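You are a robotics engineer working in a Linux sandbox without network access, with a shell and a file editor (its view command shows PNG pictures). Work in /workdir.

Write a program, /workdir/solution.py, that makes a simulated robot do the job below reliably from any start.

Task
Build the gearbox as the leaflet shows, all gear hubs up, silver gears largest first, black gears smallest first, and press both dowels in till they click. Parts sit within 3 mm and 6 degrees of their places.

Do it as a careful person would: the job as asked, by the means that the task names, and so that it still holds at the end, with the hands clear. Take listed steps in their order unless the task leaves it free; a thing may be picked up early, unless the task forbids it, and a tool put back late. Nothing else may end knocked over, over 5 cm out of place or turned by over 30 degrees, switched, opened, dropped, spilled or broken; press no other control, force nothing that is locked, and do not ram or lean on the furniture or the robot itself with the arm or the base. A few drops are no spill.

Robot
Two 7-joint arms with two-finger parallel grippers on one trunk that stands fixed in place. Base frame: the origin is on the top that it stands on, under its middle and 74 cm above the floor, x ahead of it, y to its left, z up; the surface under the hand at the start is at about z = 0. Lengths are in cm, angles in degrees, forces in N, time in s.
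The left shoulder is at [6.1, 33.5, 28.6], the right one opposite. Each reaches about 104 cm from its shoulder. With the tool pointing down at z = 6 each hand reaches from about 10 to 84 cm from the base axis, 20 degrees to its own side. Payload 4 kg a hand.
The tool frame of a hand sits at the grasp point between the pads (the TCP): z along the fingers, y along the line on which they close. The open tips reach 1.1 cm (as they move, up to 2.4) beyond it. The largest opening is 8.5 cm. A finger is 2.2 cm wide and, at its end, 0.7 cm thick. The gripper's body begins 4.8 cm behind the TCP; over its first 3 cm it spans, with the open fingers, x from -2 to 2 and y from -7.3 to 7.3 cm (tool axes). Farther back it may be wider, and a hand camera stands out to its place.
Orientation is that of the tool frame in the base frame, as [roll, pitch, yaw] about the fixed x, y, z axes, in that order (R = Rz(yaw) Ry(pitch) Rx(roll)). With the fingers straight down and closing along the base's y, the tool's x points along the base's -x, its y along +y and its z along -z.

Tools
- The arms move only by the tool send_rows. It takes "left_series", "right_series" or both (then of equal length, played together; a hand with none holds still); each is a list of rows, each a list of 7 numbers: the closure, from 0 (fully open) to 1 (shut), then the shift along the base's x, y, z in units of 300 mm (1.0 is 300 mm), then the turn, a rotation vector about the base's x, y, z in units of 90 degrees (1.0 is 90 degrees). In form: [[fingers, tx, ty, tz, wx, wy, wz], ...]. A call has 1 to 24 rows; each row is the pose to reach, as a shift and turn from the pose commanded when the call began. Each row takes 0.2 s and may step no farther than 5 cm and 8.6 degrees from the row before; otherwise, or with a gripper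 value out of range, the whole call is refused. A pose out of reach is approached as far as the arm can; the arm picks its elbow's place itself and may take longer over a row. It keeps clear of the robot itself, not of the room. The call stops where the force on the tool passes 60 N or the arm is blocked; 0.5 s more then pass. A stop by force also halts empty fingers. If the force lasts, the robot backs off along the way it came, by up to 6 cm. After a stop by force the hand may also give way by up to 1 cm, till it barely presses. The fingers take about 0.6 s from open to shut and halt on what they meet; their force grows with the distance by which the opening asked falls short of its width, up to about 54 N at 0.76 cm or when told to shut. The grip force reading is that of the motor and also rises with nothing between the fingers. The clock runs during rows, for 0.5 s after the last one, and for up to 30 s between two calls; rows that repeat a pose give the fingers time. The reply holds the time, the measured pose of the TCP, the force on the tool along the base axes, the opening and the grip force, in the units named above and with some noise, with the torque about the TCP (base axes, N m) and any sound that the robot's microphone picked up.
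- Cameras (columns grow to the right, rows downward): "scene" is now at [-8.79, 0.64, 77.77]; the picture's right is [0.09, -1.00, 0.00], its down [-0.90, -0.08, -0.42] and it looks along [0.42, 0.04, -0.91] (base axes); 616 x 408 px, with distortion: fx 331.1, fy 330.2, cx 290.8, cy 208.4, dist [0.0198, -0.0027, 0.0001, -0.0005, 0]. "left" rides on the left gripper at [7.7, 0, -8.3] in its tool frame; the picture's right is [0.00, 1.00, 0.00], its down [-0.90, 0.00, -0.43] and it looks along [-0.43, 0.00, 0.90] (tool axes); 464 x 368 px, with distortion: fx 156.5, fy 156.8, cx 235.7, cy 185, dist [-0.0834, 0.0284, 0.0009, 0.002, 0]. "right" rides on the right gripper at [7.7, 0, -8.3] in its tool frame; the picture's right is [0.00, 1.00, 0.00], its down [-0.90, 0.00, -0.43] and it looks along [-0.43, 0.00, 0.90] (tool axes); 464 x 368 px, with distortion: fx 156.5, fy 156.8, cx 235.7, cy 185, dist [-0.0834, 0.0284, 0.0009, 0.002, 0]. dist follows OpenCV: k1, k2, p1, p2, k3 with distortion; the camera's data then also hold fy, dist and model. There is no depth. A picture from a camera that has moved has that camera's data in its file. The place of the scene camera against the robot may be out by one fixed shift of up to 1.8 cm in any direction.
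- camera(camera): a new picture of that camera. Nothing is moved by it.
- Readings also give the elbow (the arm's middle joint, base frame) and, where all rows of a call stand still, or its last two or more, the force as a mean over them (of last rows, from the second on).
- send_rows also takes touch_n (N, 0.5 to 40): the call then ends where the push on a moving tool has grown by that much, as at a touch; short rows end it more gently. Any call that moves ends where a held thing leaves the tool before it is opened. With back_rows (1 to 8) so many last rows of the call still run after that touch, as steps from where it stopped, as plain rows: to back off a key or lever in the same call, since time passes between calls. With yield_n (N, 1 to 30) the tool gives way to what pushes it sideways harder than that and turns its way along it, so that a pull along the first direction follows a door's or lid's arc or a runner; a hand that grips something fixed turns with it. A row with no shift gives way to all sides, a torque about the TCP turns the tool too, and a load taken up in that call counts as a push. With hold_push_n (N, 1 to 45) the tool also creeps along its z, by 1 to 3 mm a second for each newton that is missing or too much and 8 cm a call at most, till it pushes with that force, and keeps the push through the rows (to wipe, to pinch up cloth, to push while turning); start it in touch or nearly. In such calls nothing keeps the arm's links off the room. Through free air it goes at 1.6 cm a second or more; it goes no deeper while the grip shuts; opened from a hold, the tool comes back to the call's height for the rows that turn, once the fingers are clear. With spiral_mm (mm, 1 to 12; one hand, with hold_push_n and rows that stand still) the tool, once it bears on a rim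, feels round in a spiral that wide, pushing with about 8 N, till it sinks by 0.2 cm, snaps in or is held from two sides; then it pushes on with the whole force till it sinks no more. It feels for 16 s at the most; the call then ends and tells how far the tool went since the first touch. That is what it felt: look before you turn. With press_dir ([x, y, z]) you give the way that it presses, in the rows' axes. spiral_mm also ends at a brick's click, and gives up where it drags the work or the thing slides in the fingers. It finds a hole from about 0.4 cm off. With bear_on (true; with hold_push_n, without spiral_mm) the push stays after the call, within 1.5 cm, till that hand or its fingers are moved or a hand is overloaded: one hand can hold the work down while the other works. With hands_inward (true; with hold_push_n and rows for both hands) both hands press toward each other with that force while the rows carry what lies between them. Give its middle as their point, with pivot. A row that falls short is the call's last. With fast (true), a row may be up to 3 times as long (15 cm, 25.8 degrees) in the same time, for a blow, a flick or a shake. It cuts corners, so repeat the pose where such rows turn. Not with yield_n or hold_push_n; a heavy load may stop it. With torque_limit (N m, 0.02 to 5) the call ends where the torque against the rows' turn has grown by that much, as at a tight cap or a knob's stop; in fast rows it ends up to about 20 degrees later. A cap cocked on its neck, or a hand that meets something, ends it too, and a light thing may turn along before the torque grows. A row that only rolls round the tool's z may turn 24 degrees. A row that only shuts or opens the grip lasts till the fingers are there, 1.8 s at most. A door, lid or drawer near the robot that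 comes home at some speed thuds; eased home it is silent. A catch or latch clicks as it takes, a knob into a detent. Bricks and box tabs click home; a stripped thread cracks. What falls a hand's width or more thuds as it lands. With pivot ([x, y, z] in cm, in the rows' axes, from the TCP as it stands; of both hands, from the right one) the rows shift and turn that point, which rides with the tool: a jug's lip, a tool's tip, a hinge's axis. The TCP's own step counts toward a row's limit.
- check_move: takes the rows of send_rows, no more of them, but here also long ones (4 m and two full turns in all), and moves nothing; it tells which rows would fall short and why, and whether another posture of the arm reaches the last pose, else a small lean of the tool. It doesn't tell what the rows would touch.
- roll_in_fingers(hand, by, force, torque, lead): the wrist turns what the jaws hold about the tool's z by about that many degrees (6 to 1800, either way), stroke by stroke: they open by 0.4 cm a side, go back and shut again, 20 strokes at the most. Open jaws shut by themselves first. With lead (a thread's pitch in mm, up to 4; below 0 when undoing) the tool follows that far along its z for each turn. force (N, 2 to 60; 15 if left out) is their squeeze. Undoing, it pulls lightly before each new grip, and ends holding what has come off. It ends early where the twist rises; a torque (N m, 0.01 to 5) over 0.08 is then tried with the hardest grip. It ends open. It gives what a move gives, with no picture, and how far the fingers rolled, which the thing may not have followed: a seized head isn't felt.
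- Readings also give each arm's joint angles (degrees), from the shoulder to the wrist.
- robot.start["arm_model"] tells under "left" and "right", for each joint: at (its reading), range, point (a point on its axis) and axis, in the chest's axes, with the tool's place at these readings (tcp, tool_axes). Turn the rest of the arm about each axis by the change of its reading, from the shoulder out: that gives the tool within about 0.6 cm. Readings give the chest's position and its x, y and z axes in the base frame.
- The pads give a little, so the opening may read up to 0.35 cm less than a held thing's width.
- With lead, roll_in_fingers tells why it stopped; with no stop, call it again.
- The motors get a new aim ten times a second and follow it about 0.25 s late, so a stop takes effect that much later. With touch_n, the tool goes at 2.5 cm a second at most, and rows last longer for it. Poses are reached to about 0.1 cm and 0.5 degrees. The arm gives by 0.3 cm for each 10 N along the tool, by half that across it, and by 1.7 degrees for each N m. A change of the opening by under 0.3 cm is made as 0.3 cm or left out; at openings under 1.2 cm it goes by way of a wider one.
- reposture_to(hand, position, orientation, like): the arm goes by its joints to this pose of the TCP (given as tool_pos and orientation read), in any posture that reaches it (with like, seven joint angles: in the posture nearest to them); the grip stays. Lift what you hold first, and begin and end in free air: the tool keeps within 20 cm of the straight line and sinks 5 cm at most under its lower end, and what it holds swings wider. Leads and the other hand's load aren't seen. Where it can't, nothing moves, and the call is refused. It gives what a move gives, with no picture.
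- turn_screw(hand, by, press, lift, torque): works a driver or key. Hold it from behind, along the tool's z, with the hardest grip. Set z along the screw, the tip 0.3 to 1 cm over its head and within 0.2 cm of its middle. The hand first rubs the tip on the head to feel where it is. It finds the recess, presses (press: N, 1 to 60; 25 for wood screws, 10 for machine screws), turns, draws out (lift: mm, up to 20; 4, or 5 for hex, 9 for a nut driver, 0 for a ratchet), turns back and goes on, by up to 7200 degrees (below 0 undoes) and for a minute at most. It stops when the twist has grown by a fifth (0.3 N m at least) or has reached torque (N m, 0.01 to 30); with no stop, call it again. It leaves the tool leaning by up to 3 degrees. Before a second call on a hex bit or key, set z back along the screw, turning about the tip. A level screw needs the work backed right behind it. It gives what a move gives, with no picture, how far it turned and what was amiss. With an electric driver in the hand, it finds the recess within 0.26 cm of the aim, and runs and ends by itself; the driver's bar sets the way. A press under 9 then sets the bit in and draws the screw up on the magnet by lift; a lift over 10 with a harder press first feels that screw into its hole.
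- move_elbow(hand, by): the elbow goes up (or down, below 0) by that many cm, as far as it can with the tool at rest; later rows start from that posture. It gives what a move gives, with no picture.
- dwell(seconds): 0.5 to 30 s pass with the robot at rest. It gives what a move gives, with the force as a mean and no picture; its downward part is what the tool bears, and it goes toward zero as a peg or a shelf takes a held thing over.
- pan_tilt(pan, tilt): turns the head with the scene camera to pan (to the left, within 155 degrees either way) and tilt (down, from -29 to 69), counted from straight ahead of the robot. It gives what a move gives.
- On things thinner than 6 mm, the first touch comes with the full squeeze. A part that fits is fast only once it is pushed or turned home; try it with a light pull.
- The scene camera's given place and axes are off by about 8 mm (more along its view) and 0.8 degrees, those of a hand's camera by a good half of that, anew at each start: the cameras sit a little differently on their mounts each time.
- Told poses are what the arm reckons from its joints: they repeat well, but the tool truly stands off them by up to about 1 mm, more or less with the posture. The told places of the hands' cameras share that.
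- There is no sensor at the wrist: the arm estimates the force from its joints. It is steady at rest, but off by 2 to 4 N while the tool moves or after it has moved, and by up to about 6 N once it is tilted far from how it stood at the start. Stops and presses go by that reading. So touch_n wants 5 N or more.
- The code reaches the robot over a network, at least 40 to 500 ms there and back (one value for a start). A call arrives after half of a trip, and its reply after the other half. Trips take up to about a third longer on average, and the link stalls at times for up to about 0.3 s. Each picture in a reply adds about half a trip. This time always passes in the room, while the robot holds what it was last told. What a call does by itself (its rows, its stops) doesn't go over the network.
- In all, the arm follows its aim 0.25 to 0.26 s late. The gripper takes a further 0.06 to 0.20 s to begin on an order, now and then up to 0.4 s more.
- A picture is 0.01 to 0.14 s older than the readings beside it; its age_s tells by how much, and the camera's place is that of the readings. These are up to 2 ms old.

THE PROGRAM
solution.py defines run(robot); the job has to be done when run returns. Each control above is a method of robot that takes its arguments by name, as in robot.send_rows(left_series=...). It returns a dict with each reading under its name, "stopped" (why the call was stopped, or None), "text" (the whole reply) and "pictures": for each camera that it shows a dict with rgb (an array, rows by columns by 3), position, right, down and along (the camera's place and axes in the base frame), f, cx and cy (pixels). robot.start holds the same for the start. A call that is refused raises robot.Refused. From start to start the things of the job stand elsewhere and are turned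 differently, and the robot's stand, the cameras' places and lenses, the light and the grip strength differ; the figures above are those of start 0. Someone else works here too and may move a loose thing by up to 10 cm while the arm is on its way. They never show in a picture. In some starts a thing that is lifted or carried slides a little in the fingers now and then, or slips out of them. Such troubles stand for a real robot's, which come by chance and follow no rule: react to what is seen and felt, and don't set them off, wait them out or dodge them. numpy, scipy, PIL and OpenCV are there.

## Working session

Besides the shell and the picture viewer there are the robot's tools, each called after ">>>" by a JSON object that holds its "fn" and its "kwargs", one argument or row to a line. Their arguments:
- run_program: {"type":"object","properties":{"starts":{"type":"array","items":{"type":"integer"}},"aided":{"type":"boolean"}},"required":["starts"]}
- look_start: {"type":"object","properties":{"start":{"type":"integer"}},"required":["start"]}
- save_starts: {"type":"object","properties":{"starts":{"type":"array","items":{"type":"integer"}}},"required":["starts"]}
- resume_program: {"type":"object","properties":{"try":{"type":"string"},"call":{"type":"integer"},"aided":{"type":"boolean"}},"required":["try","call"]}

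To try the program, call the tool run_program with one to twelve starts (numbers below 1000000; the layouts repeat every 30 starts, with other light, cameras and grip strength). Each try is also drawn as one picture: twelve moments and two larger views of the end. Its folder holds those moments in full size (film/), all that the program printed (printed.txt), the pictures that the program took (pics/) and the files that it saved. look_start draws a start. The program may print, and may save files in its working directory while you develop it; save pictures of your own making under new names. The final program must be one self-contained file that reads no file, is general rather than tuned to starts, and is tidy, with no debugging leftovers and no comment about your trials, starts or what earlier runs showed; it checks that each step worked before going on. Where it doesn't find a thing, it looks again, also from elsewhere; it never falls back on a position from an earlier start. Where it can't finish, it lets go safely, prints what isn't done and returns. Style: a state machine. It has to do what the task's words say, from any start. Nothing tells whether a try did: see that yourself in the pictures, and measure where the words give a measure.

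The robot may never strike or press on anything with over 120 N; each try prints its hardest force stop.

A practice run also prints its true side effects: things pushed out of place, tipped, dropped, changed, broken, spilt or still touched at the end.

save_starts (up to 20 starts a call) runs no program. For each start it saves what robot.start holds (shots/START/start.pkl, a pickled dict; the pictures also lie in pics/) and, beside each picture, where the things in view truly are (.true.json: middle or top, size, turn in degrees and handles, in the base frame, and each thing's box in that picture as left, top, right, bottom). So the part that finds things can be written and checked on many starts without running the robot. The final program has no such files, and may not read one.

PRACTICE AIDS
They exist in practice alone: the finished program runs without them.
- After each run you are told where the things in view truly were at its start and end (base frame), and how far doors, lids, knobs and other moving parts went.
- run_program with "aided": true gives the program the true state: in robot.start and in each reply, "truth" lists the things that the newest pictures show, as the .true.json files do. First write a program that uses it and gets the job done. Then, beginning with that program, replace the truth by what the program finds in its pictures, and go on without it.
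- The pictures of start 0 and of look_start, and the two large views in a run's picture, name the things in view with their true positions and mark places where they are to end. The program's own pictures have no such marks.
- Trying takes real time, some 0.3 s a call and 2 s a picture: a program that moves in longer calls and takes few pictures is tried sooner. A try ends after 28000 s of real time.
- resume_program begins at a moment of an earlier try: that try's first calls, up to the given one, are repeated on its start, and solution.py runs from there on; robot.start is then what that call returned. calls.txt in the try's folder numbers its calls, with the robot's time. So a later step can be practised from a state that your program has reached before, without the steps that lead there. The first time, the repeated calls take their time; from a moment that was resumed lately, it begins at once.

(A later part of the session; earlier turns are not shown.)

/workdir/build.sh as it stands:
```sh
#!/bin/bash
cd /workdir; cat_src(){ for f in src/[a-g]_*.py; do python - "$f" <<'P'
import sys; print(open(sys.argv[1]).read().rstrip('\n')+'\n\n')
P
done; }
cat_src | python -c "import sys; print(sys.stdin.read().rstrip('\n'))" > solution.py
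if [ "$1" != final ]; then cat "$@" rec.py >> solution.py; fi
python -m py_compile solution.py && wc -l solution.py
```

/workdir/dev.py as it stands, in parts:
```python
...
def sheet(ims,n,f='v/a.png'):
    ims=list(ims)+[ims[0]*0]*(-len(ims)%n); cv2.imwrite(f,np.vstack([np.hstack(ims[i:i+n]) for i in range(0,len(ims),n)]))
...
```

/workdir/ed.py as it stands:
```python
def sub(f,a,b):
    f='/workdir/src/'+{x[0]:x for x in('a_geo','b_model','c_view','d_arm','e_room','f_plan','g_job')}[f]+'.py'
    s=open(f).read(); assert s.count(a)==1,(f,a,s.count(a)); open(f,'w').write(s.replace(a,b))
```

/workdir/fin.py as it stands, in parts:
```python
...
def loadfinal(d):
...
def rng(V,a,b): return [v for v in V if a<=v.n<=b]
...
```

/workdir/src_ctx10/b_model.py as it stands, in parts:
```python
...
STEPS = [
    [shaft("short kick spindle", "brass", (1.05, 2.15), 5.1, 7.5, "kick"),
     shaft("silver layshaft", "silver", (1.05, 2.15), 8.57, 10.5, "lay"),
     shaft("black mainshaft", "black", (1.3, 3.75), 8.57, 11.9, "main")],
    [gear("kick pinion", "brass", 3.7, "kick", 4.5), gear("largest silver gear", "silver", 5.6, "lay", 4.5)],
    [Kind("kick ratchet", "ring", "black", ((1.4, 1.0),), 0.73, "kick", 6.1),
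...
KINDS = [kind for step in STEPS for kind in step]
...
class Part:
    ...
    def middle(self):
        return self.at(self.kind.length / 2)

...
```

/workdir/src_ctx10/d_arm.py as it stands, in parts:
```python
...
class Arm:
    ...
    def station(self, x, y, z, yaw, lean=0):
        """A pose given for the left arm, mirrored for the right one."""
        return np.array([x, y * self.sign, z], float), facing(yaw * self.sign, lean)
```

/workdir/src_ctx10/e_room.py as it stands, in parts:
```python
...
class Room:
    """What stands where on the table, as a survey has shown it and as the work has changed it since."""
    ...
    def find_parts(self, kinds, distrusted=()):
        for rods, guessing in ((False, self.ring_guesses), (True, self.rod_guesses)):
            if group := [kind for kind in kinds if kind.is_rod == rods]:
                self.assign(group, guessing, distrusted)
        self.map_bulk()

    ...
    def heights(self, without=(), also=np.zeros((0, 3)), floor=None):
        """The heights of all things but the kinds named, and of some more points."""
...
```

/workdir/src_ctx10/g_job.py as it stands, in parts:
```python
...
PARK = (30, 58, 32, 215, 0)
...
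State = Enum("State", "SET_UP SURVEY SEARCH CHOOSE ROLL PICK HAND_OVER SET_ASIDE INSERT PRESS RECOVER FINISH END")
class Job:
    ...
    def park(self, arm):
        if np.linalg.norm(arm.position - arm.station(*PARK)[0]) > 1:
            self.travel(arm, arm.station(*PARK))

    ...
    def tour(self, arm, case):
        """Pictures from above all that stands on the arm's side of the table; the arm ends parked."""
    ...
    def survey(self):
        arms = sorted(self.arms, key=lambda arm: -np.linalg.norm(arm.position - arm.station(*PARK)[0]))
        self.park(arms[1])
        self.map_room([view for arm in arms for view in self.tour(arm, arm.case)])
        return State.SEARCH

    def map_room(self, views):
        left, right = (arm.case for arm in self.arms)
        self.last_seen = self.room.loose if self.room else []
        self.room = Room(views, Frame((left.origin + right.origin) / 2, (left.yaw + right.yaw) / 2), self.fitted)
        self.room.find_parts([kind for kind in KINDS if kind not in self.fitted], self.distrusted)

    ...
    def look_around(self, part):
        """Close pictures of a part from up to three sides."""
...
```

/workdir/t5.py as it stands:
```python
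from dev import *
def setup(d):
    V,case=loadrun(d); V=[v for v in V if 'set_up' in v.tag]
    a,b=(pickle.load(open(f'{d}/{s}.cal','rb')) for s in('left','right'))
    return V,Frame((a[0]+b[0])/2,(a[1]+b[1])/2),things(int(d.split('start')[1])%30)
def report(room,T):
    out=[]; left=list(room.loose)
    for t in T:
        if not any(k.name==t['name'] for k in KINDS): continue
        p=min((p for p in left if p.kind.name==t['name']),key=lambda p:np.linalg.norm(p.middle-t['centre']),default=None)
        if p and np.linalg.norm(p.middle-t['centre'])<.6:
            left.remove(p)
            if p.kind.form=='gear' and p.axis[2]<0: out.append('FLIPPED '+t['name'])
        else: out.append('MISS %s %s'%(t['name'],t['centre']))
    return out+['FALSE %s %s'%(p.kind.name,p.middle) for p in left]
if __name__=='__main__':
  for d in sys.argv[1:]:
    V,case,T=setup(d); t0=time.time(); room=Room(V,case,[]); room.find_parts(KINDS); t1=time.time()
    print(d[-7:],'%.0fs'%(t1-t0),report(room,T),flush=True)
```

>>> {"fn": "run_program", "kwargs": {
  "starts": [230,231,232,233]
}}

```text
start 230: the program ran to its end; ended at 1377 s after 593 calls; force stops 0; side effects: none; picture: runs/050_start230/film.png
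truly, at the start (base frame, cm): black mainshaft middle [44.8, -23.7, 6.7], turned -88.0 degrees; silver layshaft middle [44.9, -28.7, 6.0], turned -88.0 degrees; short kick spindle middle [19.5, -24.4, 3.8], turned 96.0 degrees; largest silver gear middle [34.9, 27.8, 0.8], turned 167.0 degrees; large silver gear middle [52.4, 43.0, 0.8], turned 151.0 degrees; medium silver gear middle [43.3, 31.8, 0.8], turned 161.0 degrees; small silver gear middle [55.9, 28.9, 0.8], turned -106.0 degrees; small black gear middle [26.7, 47.8, 0.8], turned -179.0 degrees; medium black gear middle [7.9, 24.2, 0.8], turned -95.0 degrees; large black gear middle [45.8, 9.1, 0.8], turned -54.0 degrees; kick pinion middle [46.1, -7.7, 0.8], turned -175.0 degrees; kick ratchet middle [28.1, -19.0, 0.5], turned -142.0 degrees; sealed bearing middle [17.2, -29.9, 0.5], turned -59.0 degrees; sealed bearing middle [38.9, -17.5, 0.5], turned -158.0 degrees; hollow dowel middle [39.3, -38.8, 0.6], turned 141.0 degrees; hollow dowel middle [30.2, -39.8, 0.6], turned 162.0 degrees
truly, at the end (base frame, cm): black mainshaft middle [33.5, 1.4, 8.3], turned -14.0 degrees; silver layshaft middle [33.5, -2.8, 7.6], turned -89.0 degrees; short kick spindle middle [31.9, -7.2, 6.1], turned 51.0 degrees; largest silver gear middle [33.5, -2.8, 5.3], turned 78.0 degrees; large silver gear middle [33.5, -2.8, 6.9], turned 76.0 degrees; medium silver gear middle [33.5, -2.8, 8.5], turned -169.0 degrees; small silver gear middle [33.5, -2.8, 10.1], turned 119.0 degrees; medium black gear middle [33.5, 1.4, 8.5], turned 55.0 degrees; large black gear middle [33.5, 1.4, 10.1], turned 22.0 degrees; kick pinion middle [31.9, -7.2, 5.3], turned 170.0 degrees; kick ratchet middle [31.8, -7.2, 6.6], turned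 -66.0 degrees; sealed bearing middle [33.5, -2.8, 11.4], turned -148.0 degrees; sealed bearing middle [33.5, 1.4, 11.4], turned -173.0 degrees; hollow dowel middle [28.4, 5.1, 6.5], turned 9.0 degrees; hollow dowel middle [36.3, -8.1, 6.5], turned 128.0 degrees; folded orange t-shirt middle [30.0, 80.8, 2.9], turned -89.0 degrees
INSERT hollow dowel: it slipped out of the fingers
The gearbox is built.

start 231: the program ran to its end; ended at 1811 s after 788 calls; force stops 0; side effects: none; picture: runs/050_start231/film.png
truly, at the start (base frame, cm): black mainshaft middle [44.9, -33.0, 6.7], turned -91.0 degrees; silver layshaft middle [44.7, -38.0, 6.0], turned -91.0 degrees; short kick spindle middle [25.6, -24.7, 3.8], turned -41.0 degrees; largest silver gear middle [43.4, 32.7, 0.8], turned -108.0 degrees; large silver gear middle [18.2, 24.5, 0.8], turned -81.0 degrees; medium silver gear middle [47.5, 17.8, 0.8], turned -99.0 degrees; small silver gear middle [13.1, -7.9, 0.8], turned -74.0 degrees; small black gear middle [46.6, -4.0, 0.8], turned -115.0 degrees; medium black gear middle [57.0, 20.8, 0.8], turned -140.0 degrees; large black gear middle [34.4, 13.9, 0.8], turned 61.0 degrees; kick pinion middle [27.9, -31.1, 0.8], turned -141.0 degrees; kick ratchet middle [46.0, -19.9, 0.5], turned -173.0 degrees; sealed bearing middle [14.2, -23.1, 0.5], turned -23.0 degrees; sealed bearing middle [21.4, -4.1, 0.5], turned 54.0 degrees; hollow dowel middle [50.6, -43.2, 0.6], turned 39.0 degrees; hollow dowel middle [39.1, -34.3, 0.6], turned -18.0 degrees
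truly, at the end (base frame, cm): black mainshaft middle [33.5, -8.6, 8.3], turned -17.0 degrees; silver layshaft middle [33.5, -12.8, 7.6], turned -30.0 degrees; short kick spindle middle [31.9, -17.3, 6.1], turned -42.0 degrees; largest silver gear middle [33.5, -12.8, 5.3], turned -72.0 degrees; large silver gear middle [33.5, -12.9, 6.9], turned -126.0 degrees; medium silver gear middle [33.5, -12.8, 8.5], turned -143.0 degrees; small silver gear middle [33.5, -12.8, 10.1], turned 1.0 degrees; small black gear middle [33.5, -8.6, 6.9], turned 21.0 degrees; medium black gear middle [33.5, -8.6, 8.5], turned 174.0 degrees; large black gear middle [33.5, -8.6, 10.1], turned 151.0 degrees; kick pinion middle [31.9, -17.3, 5.3], turned 127.0 degrees; kick ratchet middle [31.8, -17.3, 6.6], turned -83.0 degrees; sealed bearing middle [33.5, -12.8, 11.4], turned -157.0 degrees; sealed bearing middle [33.5, -8.6, 11.4], turned 129.0 degrees; hollow dowel middle [36.3, -18.1, 6.5], turned -120.0 degrees; hollow dowel middle [28.4, -4.9, 6.5], turned 35.0 degrees
PICK medium black gear: it is not where it was seen
CHOOSE medium black gear: it is not in sight
CHOOSE medium black gear: it is not in sight
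The gearbox is built.

start 232: the program ran to its end; ended at 1714 s after 754 calls; force stops 0; side effects: none; picture: runs/050_start232/film.png
truly, at the start (base frame, cm): black mainshaft middle [40.8, -19.2, 6.7], turned -93.0 degrees; silver layshaft middle [40.5, -24.2, 6.0], turned -93.0 degrees; short kick spindle middle [33.4, -25.4, 3.8], turned 154.0 degrees; largest silver gear middle [28.7, 30.7, 0.8], turned 14.0 degrees; large silver gear middle [33.9, 22.7, 0.8], turned 106.0 degrees; medium silver gear middle [17.5, 35.5, 0.8], turned 169.0 degrees; small silver gear middle [40.5, 43.7, 0.8], turned 83.0 degrees; small black gear middle [44.5, -6.9, 0.8], turned 68.0 degrees; medium black gear middle [45.4, 17.8, 0.8], turned -52.0 degrees; large black gear middle [41.8, 29.9, 0.8], turned -73.0 degrees; kick pinion middle [45.5, 4.7, 0.8], turned 63.0 degrees; kick ratchet middle [22.9, -29.7, 0.5], turned 134.0 degrees; sealed bearing middle [51.9, -41.2, 0.5], turned -160.0 degrees; sealed bearing middle [40.3, -46.8, 0.5], turned 105.0 degrees; hollow dowel middle [47.6, -1.4, 0.6], turned 126.0 degrees; hollow dowel middle [51.7, -13.2, 0.6], turned 80.0 degrees
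truly, at the end (base frame, cm): black mainshaft middle [33.5, 1.4, 8.3], turned -18.0 degrees; silver layshaft middle [33.5, -2.8, 7.6], turned -33.0 degrees; short kick spindle middle [31.9, -7.3, 6.1], turned 141.0 degrees; largest silver gear middle [33.5, -2.8, 5.3], turned -92.0 degrees; large silver gear middle [33.5, -2.8, 6.9], turned 82.0 degrees; medium silver gear middle [33.5, -2.8, 8.5], turned 48.0 degrees; small silver gear middle [33.5, -2.8, 10.1], turned 98.0 degrees; small black gear middle [33.5, 1.4, 6.9], turned -177.0 degrees; medium black gear middle [33.5, 1.4, 8.5], turned -97.0 degrees; large black gear middle [33.5, 1.4, 10.1], turned -28.0 degrees; kick pinion middle [31.9, -7.2, 5.3], turned 135.0 degrees; kick ratchet middle [31.9, -7.3, 6.6], turned 14.0 degrees; sealed bearing middle [33.5, 1.4, 11.4], turned -100.0 degrees; sealed bearing middle [33.5, -2.8, 11.4], turned -4.0 degrees; hollow dowel middle [28.4, 5.2, 6.5], turned 147.0 degrees; hollow dowel middle [36.3, -8.1, 6.4], turned -93.0 degrees
PICK kick pinion: it is not where it was seen
INSERT large silver gear: it slipped out of the fingers
INSERT sealed bearing: it slipped out of the fingers
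INSERT hollow dowel: it slipped out of the fingers
The gearbox is built.

start 233: the program ran to its end; ended at 1022 s after 501 calls; force stops 0; side effects: none; picture: runs/050_start233/film.png
truly, at the start (base frame, cm): black mainshaft middle [31.0, -14.1, 6.7], turned -57.0 degrees; silver layshaft middle [33.8, -18.3, 6.0], turned -57.0 degrees; short kick spindle middle [21.9, -27.1, 3.8], turned -88.0 degrees; largest silver gear middle [12.3, 9.2, 0.8], turned -123.0 degrees; large silver gear middle [38.5, 39.7, 0.8], turned -120.0 degrees; medium silver gear middle [41.7, 7.0, 0.8], turned -16.0 degrees; small silver gear middle [18.2, 54.8, 0.8], turned -20.0 degrees; small black gear middle [49.2, 43.2, 0.8], turned 165.0 degrees; medium black gear middle [21.0, 29.1, 0.8], turned 3.0 degrees; large black gear middle [27.3, 39.6, 0.8], turned -88.0 degrees; kick pinion middle [19.8, -17.2, 0.8], turned 55.0 degrees; kick ratchet middle [43.8, -4.5, 0.5], turned -179.0 degrees; sealed bearing middle [35.1, -36.9, 0.5], turned -147.0 degrees; sealed bearing middle [21.2, -34.4, 0.5], turned -43.0 degrees; hollow dowel middle [29.8, -6.2, 1.4], turned -95.0 degrees; hollow dowel middle [14.2, -26.6, 0.6], turned 53.0 degrees
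truly, at the end (base frame, cm): black mainshaft middle [28.5, 6.4, 8.3], turned 4.0 degrees; silver layshaft middle [28.5, 2.2, 7.6], turned -41.0 degrees; short kick spindle middle [26.9, -2.2, 6.1], turned -103.0 degrees; largest silver gear middle [28.5, 2.2, 5.3], turned -168.0 degrees; large silver gear middle [28.5, 2.2, 6.9], turned 135.0 degrees; medium silver gear middle [28.5, 2.2, 8.5], turned -91.0 degrees; small silver gear middle [28.5, 2.2, 10.1], turned -170.0 degrees; large black gear middle [28.5, 6.4, 10.1], turned -178.0 degrees; kick pinion middle [26.9, -2.2, 5.3], turned 55.0 degrees; kick ratchet middle [26.9, -2.2, 6.6], turned 62.0 degrees; sealed bearing middle [28.5, 2.2, 11.4], turned -42.0 degrees; sealed bearing middle [28.5, 6.4, 11.4], turned -147.0 degrees; hollow dowel middle [31.3, -3.1, 6.4], turned -126.0 degrees; hollow dowel middle [23.4, 10.1, 6.4], turned 37.0 degrees; folded orange t-shirt middle [25.0, 85.8, 2.9], turned -89.0 degrees; light switch rocker middle [68.6, -60.0, 45.3], turned to 7.0 degrees (shut -7.0, open 7.0)
truly, parts that move: light switch rocker turns from -7 (shut) to 7 (open) degrees: 7 at the start, 7 to 7 on the way, 7 at the end
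The gearbox is built.
```

View /workdir/runs/050_start233/film.png

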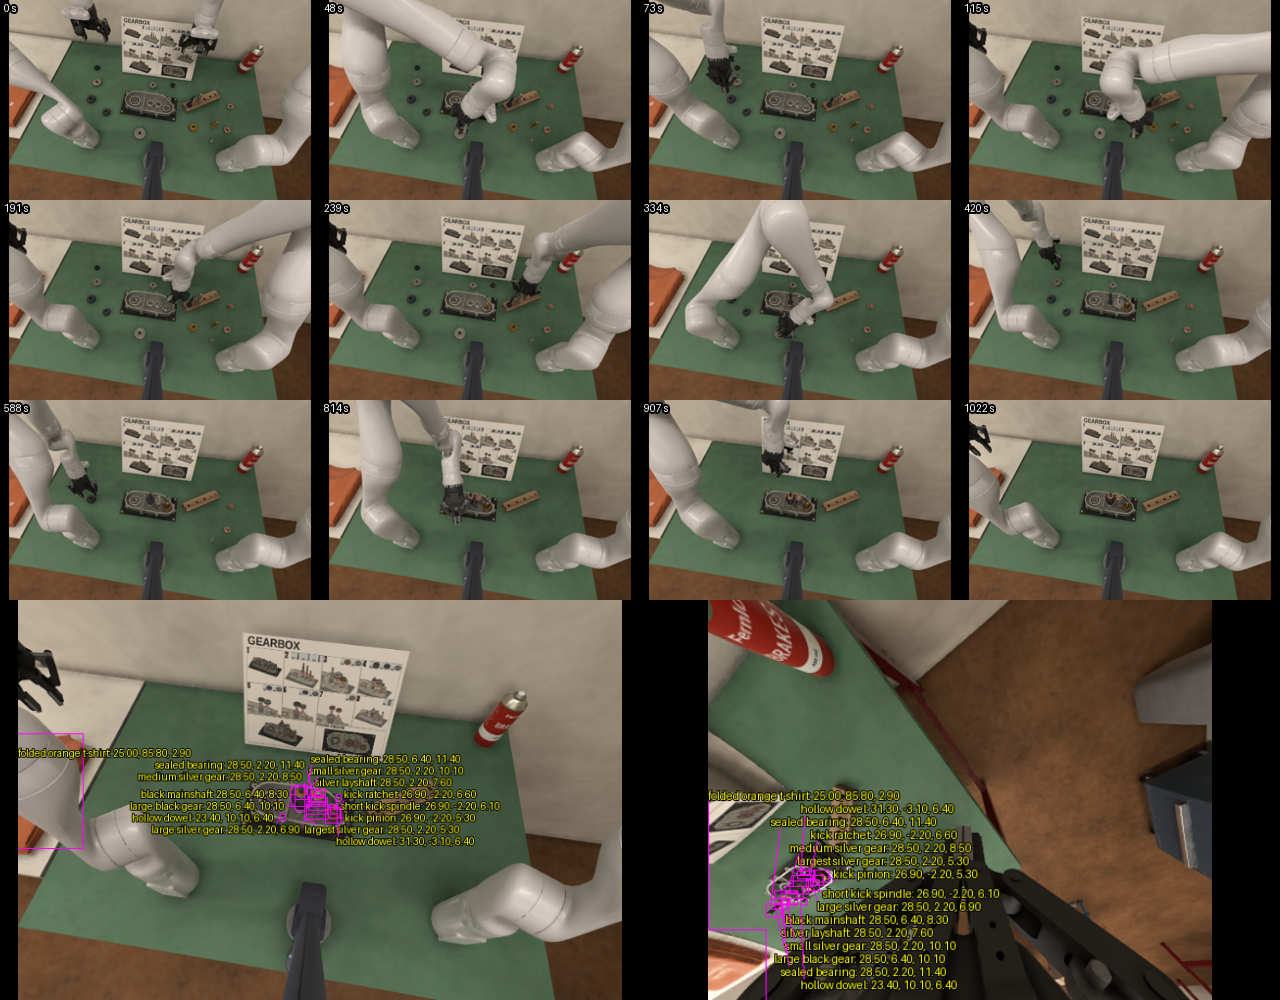

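```bash
cd /workdir; ls runs/050_start231 runs/050_start231/film | head -40; ls runs/050_start231/pics | wc -l; cat fin.py; cat pp.py; for s in 230 231 232 233; do echo $s $(grep -c -i snap runs/050_start$s/calls.txt); done; sed -n 1,5p runs/050_start231/calls.txt | cut -c1-250
```

```text
runs/050_start231:
calls.txt
film
film.png
pics
printed.txt
solution.py

runs/050_start231/film:
00_0s.png
01_56s.png
02_93s.png
03_173s.png
04_277s.png
05_391s.png
06_626s.png
07_824s.png
08_1027s.png
09_1267s.png
10_1484s.png
11_1811s.png
360
from tp import *
import json
from PIL import Image
_a=math.radians(25.55); M=np.array([[0,1,0],[-math.cos(_a),0,-math.sin(_a)],[-math.sin(_a),0,math.cos(_a)]]).T
def loadf(f,gap=0.):
    j=json.load(open(f[:-4]+'.json')); j['rgb']=np.array(Image.open(f).convert('RGB')); A=np.array([j['right'],j['down'],j['along']]).T@M.T
    u,_,w=np.linalg.svd(A); A=u@w; v=View(j,(np.array(j['position'])-A@MOUNT,A),gap,np.zeros(6)); v.side=f.split('_')[-1][:-4]; v.n=int(os.path.basename(f).split('_')[0]); v.tag=''
    v.state={h+'_'+k:x for h in('left','right') for k,x in dict(tool_pos=[30,0,30],orientation=[180,0,0],ft_force=[0,0,0],finger_gap=0,**{'joint angles':[0]*7}).items()}
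    return v
def loadfinal(d):
    V=sorted([loadf(f) for f in glob.glob(f'runs/{d}/pics/*.png') if 'scene' not in f and '/000_' not in f],key=lambda v:v.n)
    for side in('left','right'):
        W=[v for v in V if v.side==side][:15]; fn=f'runs/{d}/{side}.cal'
        if not os.path.exists(fn):
            s,case=find_case(W[0]); case,c,_=calibrate([W[0],W[1],W[5]],case,np.zeros(6))
            for _ in range(2): case,c,miss=calibrate(W,case,c)
            pickle.dump((case.origin,case.yaw,c),open(fn,'wb')); print(side,case,miss)
        o,y,c=pickle.load(open(fn,'rb'))
        for v in V:
            if v.side==side: v.correct(c)
    return V,Frame(o,y)
def rng(V,a,b): return [v for v in V if a<=v.n<=b]
def mapim(J):
    h=J.room.heights().bare; im=cv2.applyColorMap(np.clip(h*9,0,255).astype(np.uint8),cv2.COLORMAP_JET); im[(h==0)&(J.room.solid>0)]=(200,200,200)
    return im[::-1,::-1]
import sys,glob,cv2,numpy as np
d=sys.argv[1]; n=int(sys.argv[2]); z=float(sys.argv[3]); ims=[]
for i in sys.argv[4:]:
    f=glob.glob(f'runs/{d}/pics/{int(i):03d}_*.png')[0]; im=cv2.imread(f); im=(255*(im/255.)**.75).astype(np.uint8); im=cv2.resize(im,None,fx=z,fy=z,interpolation=cv2.INTER_CUBIC)
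    cv2.putText(im,i,(5,20),0,.6,(0,255,255),2); ims.append(im)
ims+=[ims[0]*0]*(-len(ims)%n); cv2.imwrite('v/a.png',np.vstack([np.hstack(ims[i:i+n]) for i in range(0,len(ims),n)]))
230 0
231 0
232 0
233 0
1 1.0 s send_rows
2 8.4 s reposture_to
3 9.6 s send_rows
4 18.8 s reposture_to
5 21.0 s send_rows
```

View /workdir/runs/050_start231/film.png

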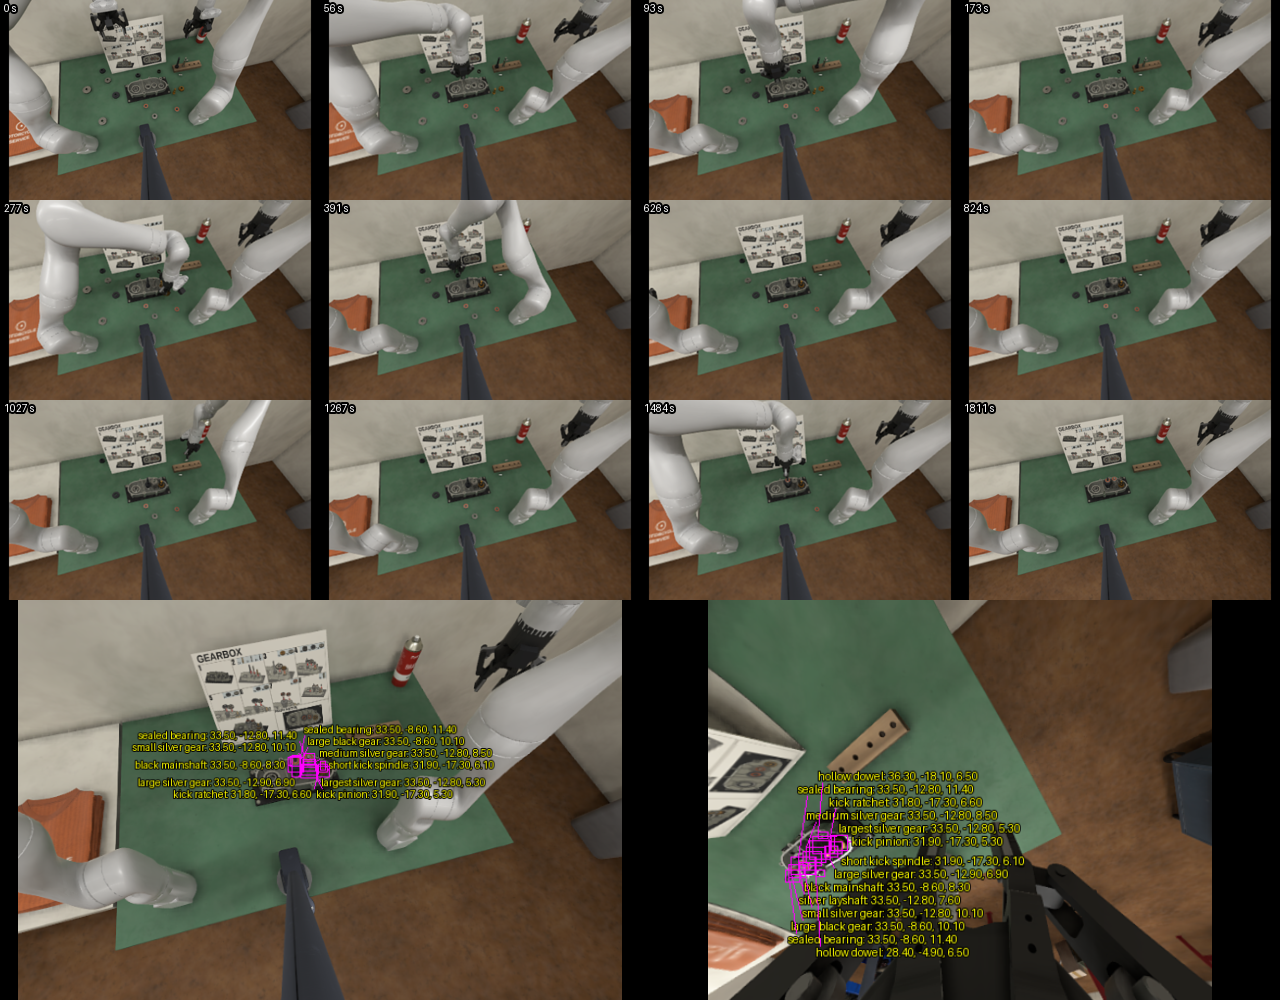

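```bash
cd /workdir && ls runs/050_start231/pics/*.png | sed 's/.*\///; s/.png//; s/_left/L/; s/_right/R/' | tr '\n' ' '; grep -c camera runs/050_start231/calls.txt; grep camera runs/050_start231/calls.txt | awk '{printf "%s:%d ", $1,$2}'
```

```text
000L 000R 000_scene 010L 012L 014L 017L 020L 022L 029L 031L 034L 036L 039L 041L 044L 046L 049L 051L 054L 060R 062R 064R 067R 069R 072R 078R 080R 082R 085R 087R 090R 092R 094R 097R 099R 101R 107R 113R 121R 127R 135R 141R 154L 165L 174L 186L 202R 207R 222R 234R 244R 256R 267L 274L 276L 278L 280L 282L 284L 286L 288L 291L 293L 295L 301R 303R 305R 307R 310R 312R 314R 316R 318R 320R 322R 328L 330L 332L 339R 341R 343R 348R 351R 353R 361L 364L 366L 370L 380L 389L 391L 393L 395L 397L 399L 401L 403L 405L 407L 409L 416R 418R 420R 422R 424R 426R 428R 430R 432R 434R 436R 443L 446L 448L 453L 455L 457L 462L 464L 466L 473R 476R 479R 484R 486R 489R 492R 494R 496R 504L 506L 508L 516L 518L 520L 522L 524L 526L 528L 530L 532L 534L 536L 542R 544R 546R 548R 550R 552R 555R 557R 559R 561R 563R 569L 572L 576L 583R 585R 587R 593L 604L 616R 626R 637L 648L 655L 660L 698L 704L 730R 742R 749R 767L 772L 797R 804R 824L 830L 177
7:26 9:29 11:31 13:35 15:39 17:42 22:50 24:54 26:56 28:58 30:61 32:64 34:67 36:70 38:74 40:77 42:80 46:92 48:95 50:97 52:102 54:105 56:109 61:117 63:121 65:123 67:125 69:128 71:132 73:134 75:138 77:141 79:144 81:147 85:178 90:186 97:200 102:210 109:223 114:232 125:261 135:277 143:295 154:313 168:352 173:362 186:390 198:410 207:431 218:450 228:475 234:487 236:491 238:493 240:495 242:498 244:501 246:504 248:507 250:511 252:514 254:517 260:529 262:533 264:535 266:538 268:541 270:544 272:547 274:550 276:554 278:557 280:560 285:580 287:585 289:590 295:636 297:640 299:644 304:658 306:662 308:667 316:694 318:698 320:703 324:715 334:732 342:747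 344:750 346:752 348:755 350:758 352:761 354:764 356:767 358:771 360:774 362:777 368:789 370:794 372:796 374:799 376:802 378:805 380:807 382:811 384:814 386:818 388:820 394:864 396:868 398:872 403:886 405:891 407:895 411:934 413:939 415:943 422:964 425:971 427:975 432:1018 434:1022 436:1026 439:1063 441:1067 443:1072 450:1091 452:1096 454:1100 461:1143 463:1148 465:1150 467:1153 469:1156 471:1159 473:1161 475:1165 477:1168 479:1172 481:1175 487:1186 489:1189 491:1191 493:1194 495:1197 497:1200 499:1202 501:1206 503:1209 505:1213 507:1215 513:1237 516:1242 520:1251 526:1272 528:1277 530:1281 536:1300 547:1320 558:1353 568:1370 579:1398 589:1415 596:1430 601:1439 638:1493 644:1504 670:1551 681:1574 688:1591 706:1630 711:1640 735:1699 742:1715 761:1760 767:1771 
```

```bash
cd /workdir && python pp.py 050_start231 3 1.0 41 267 286 328 330 332 569 576 593
```

```text
(no output)
```

View /workdir/v/a.png

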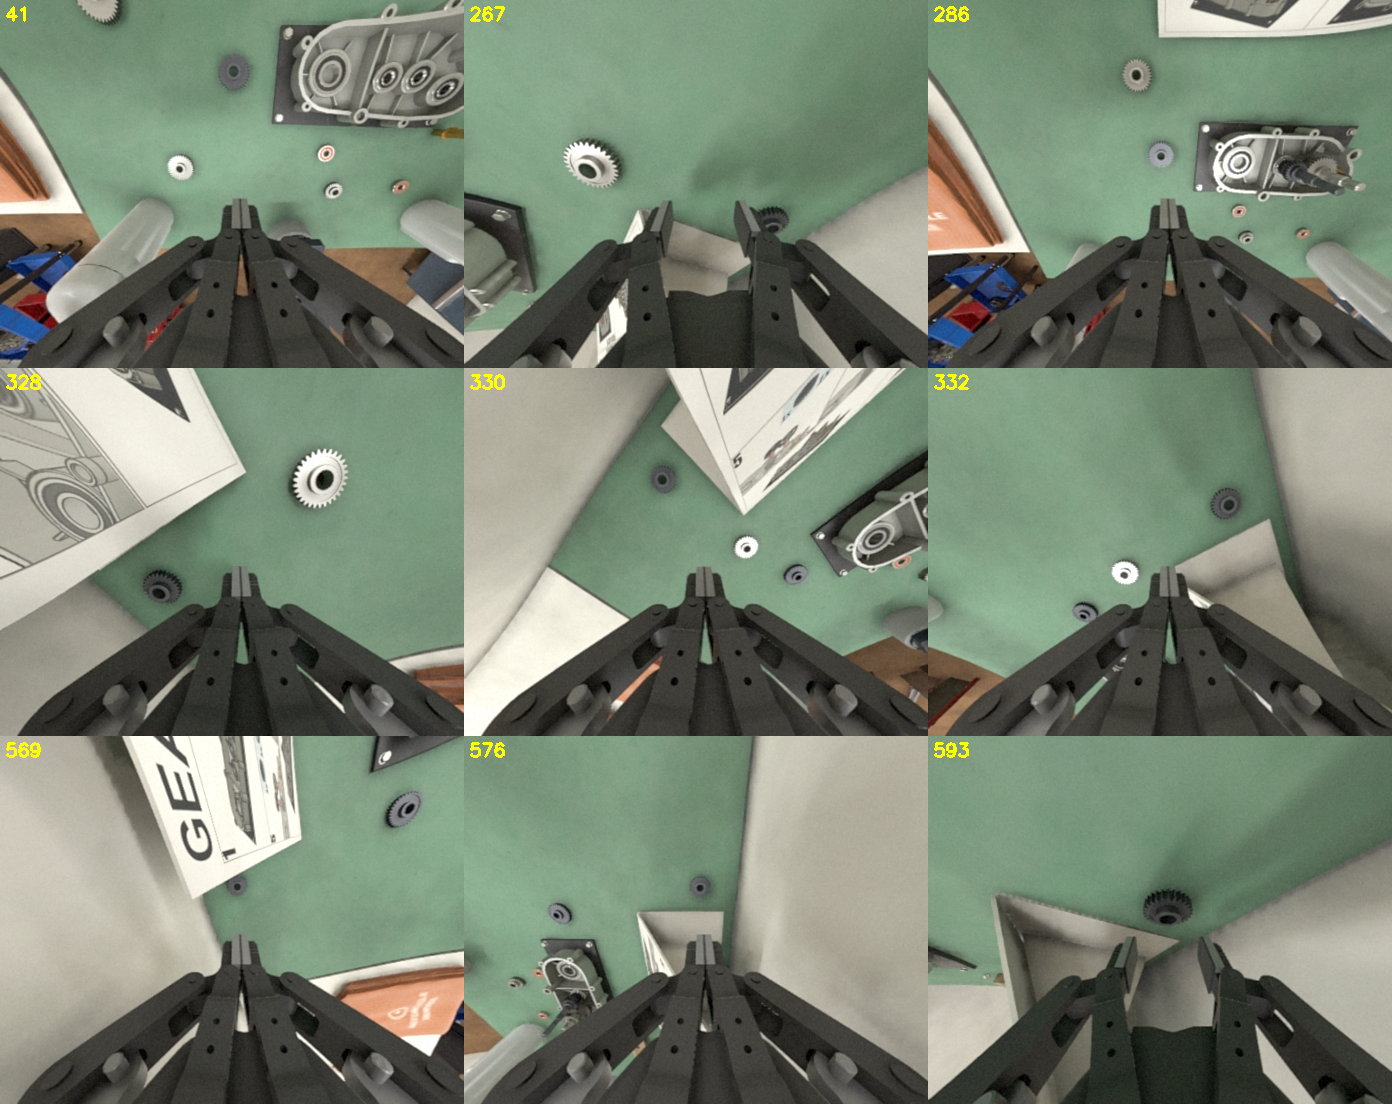

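```bash
cd /workdir && cat tp.py | head -30; cat > q1.py <<'P'
from fin import *
V,case=loadfinal('050_start231')
fitted=[k for s in STEPS[:3] for k in s]
kinds=[k for k in KINDS if k not in fitted]
ims=[]
for name,W in (('survey2',rng(V,274,322)),('+close',rng(V,274,332)),('survey3',rng(V,389,436)),('survey4',rng(V,516,563))):
    room=Room(W,case,fitted); room.find_parts(kinds)
    print(name,len(W),[(p.kind.name[:12],p.middle.round(1).tolist()) for p in room.loose if 'black' in p.kind.name])
    h=room.heights().bare; im=cv2.applyColorMap(np.clip(h*9,0,255).astype(np.uint8),cv2.COLORMAP_JET); im[(h==0)&(room.solid>0)]=(200,200,200)
    ims.append(im[::-1,::-1][:, 50:750])
sheet(ims,2)
P
python q1.py
```

```text
from t5 import *
class FR:
    class Refused(Exception): pass
def mkjob(V,case):
    R=FR(); R.start=dict(V[-1].state); J=Job(R); J.room=Room(V,case,J.fitted)
    for a in J.arms: a.case=case; a.aim=a.pose=a.station(*PARK); a.position,a.axes=a.pose
    return J
def show(J,part):
    for cramped in(False,True):
        t0=time.time(); plan=J.best_grip(part,cramped)
        if plan:
            g,ax=plan; h=J.room.heights(without=[part.kind]); po=g.arm.polar(g.pose(part,ax))
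            return print('   cramped' if cramped else '   ',g.arm.side,'w',g.width,'yaw %.0f lean %.0f roll %.0f'%(wrap(po[3]+po[0]-180),po[4],po[5]),'held',g.held.middle,'tight %.1f'%h.tightness(placed(g.hand,g.pose(part,ax))),J.after(g,h),'%.0fs'%(time.time()-t0))
    print('    NONE')
if __name__=='__main__':
  k=KINDS[15]
  for d,c,ax in (('027_start96',(28.87,-11.92,1.75),(.98,.08,-.2)),('027_start113',(29.81,-6.2,1.42),(.99,.13,0)),('027_start118',(33,-22.25,1.42),(1,-.06,0)),('027_start119',(34.83,-11.85,1.42),(1,.07,0)),('021_start64',(45,-33,.6),None),('021_start70',(42,-5,.6),None)):
    V,case,T=setup('runs/'+d); J=mkjob(V,case); J.room.find_parts(KINDS)
    if ax is None: p=min(J.room.loose,key=lambda p:apart(p.middle,c)); p=replace(p,kind=k)
    else: ax=unit(np.array(ax,float)); p=Part(k,np.array(c)-ax*1.2,ax)
    J.room.loose=[p]; J.fitted+=KINDS[:15]; print(d,p.middle); show(J,p)
left Frame(origin=array([ 33.45, -12.8 ,   0.  ]), yaw=np.float64(-0.016874308178012255)) 0.10100933498771525
right Frame(origin=array([ 33.46, -12.83,   0.  ]), yaw=np.float64(-0.013055240240932207)) 0.09920144300156153
survey2 22 [('large black ', [34.3, 14.0, 0.8])]
+close 25 [('medium black', [66.7, 20.1, 0.8]), ('large black ', [34.3, 14.0, 0.8])]
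survey3 22 [('large black ', [34.3, 13.9, 0.8])]
survey4 22 [('medium black', [66.7, 20.1, 0.8]), ('large black ', [34.3, 14.0, 0.8])]
```

View /workdir/v/a.png

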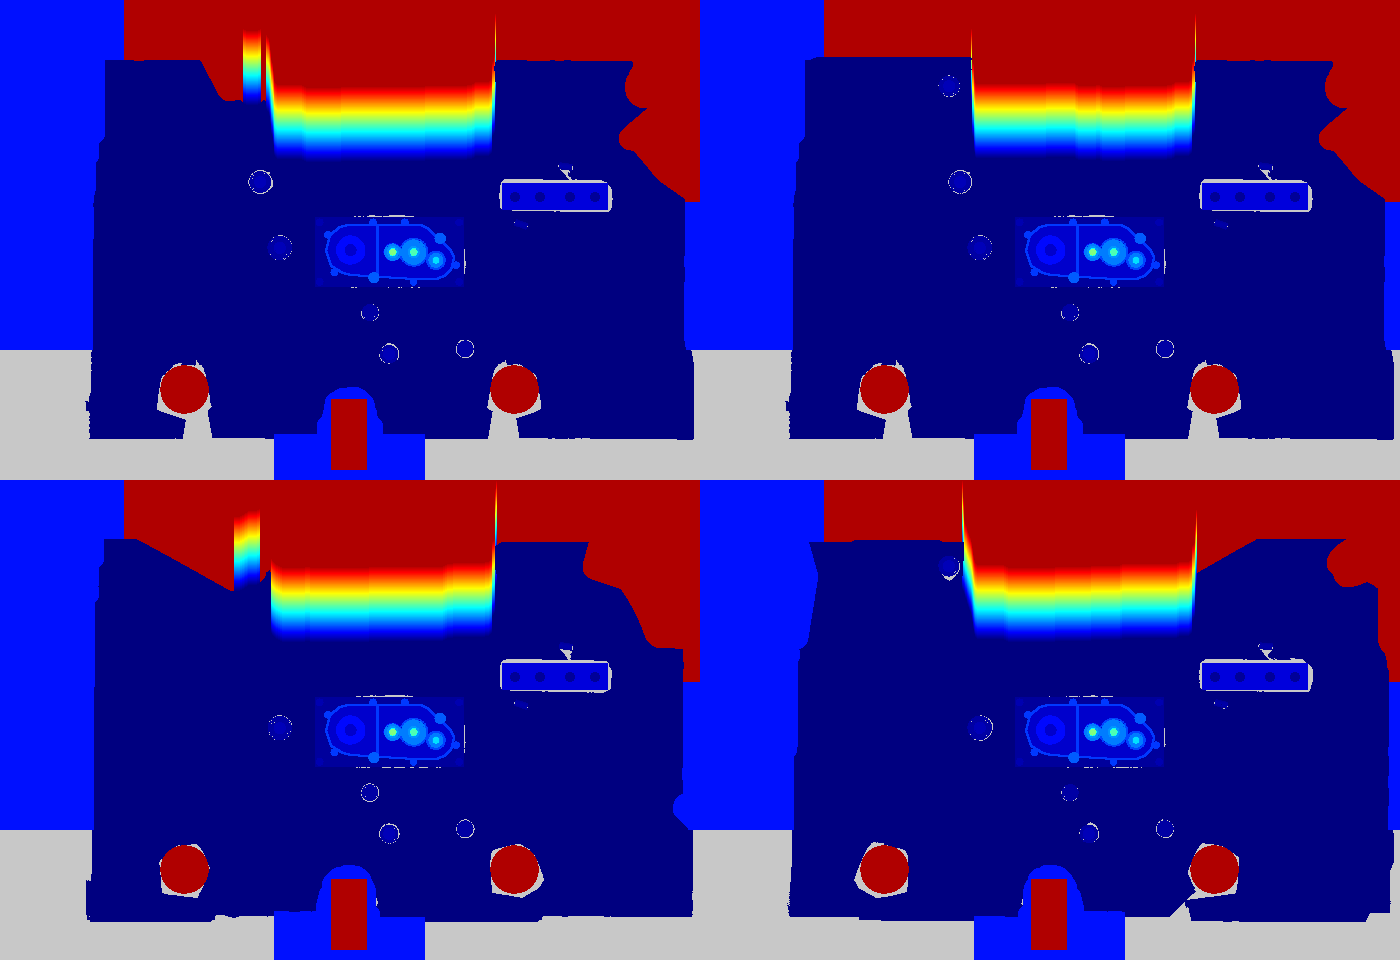

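```bash
cd /workdir && python - <<'P'
from ed import sub
sub('g','''    def survey(self):
        arms = sorted(self.arms, key=lambda arm: -np.linalg.norm(arm.position - arm.station(*PARK)[0]))
        self.park(arms[1])
        self.map_room([view for arm in arms for view in self.tour(arm, arm.case)])
        return State.SEARCH
''','''    def survey(self):
        """Maps the table anew, with close pictures of the place from which the part in work has vanished."""
        arms = sorted(self.arms, key=lambda arm: -np.linalg.norm(arm.position - arm.station(*PARK)[0]))
        self.park(arms[1])
        views = [view for arm in arms for view in self.tour(arm, arm.case)]
        if self.distrusted and self.distrusted[-1].kind == self.kind:
            views += self.look_around(self.distrusted[-1])
        self.map_room(views)
        return State.SEARCH
''')
P
awk 'length>120 {print FILENAME": "FNR}' src/*.py; ./build.sh final
```

```text
2100 solution.py
```

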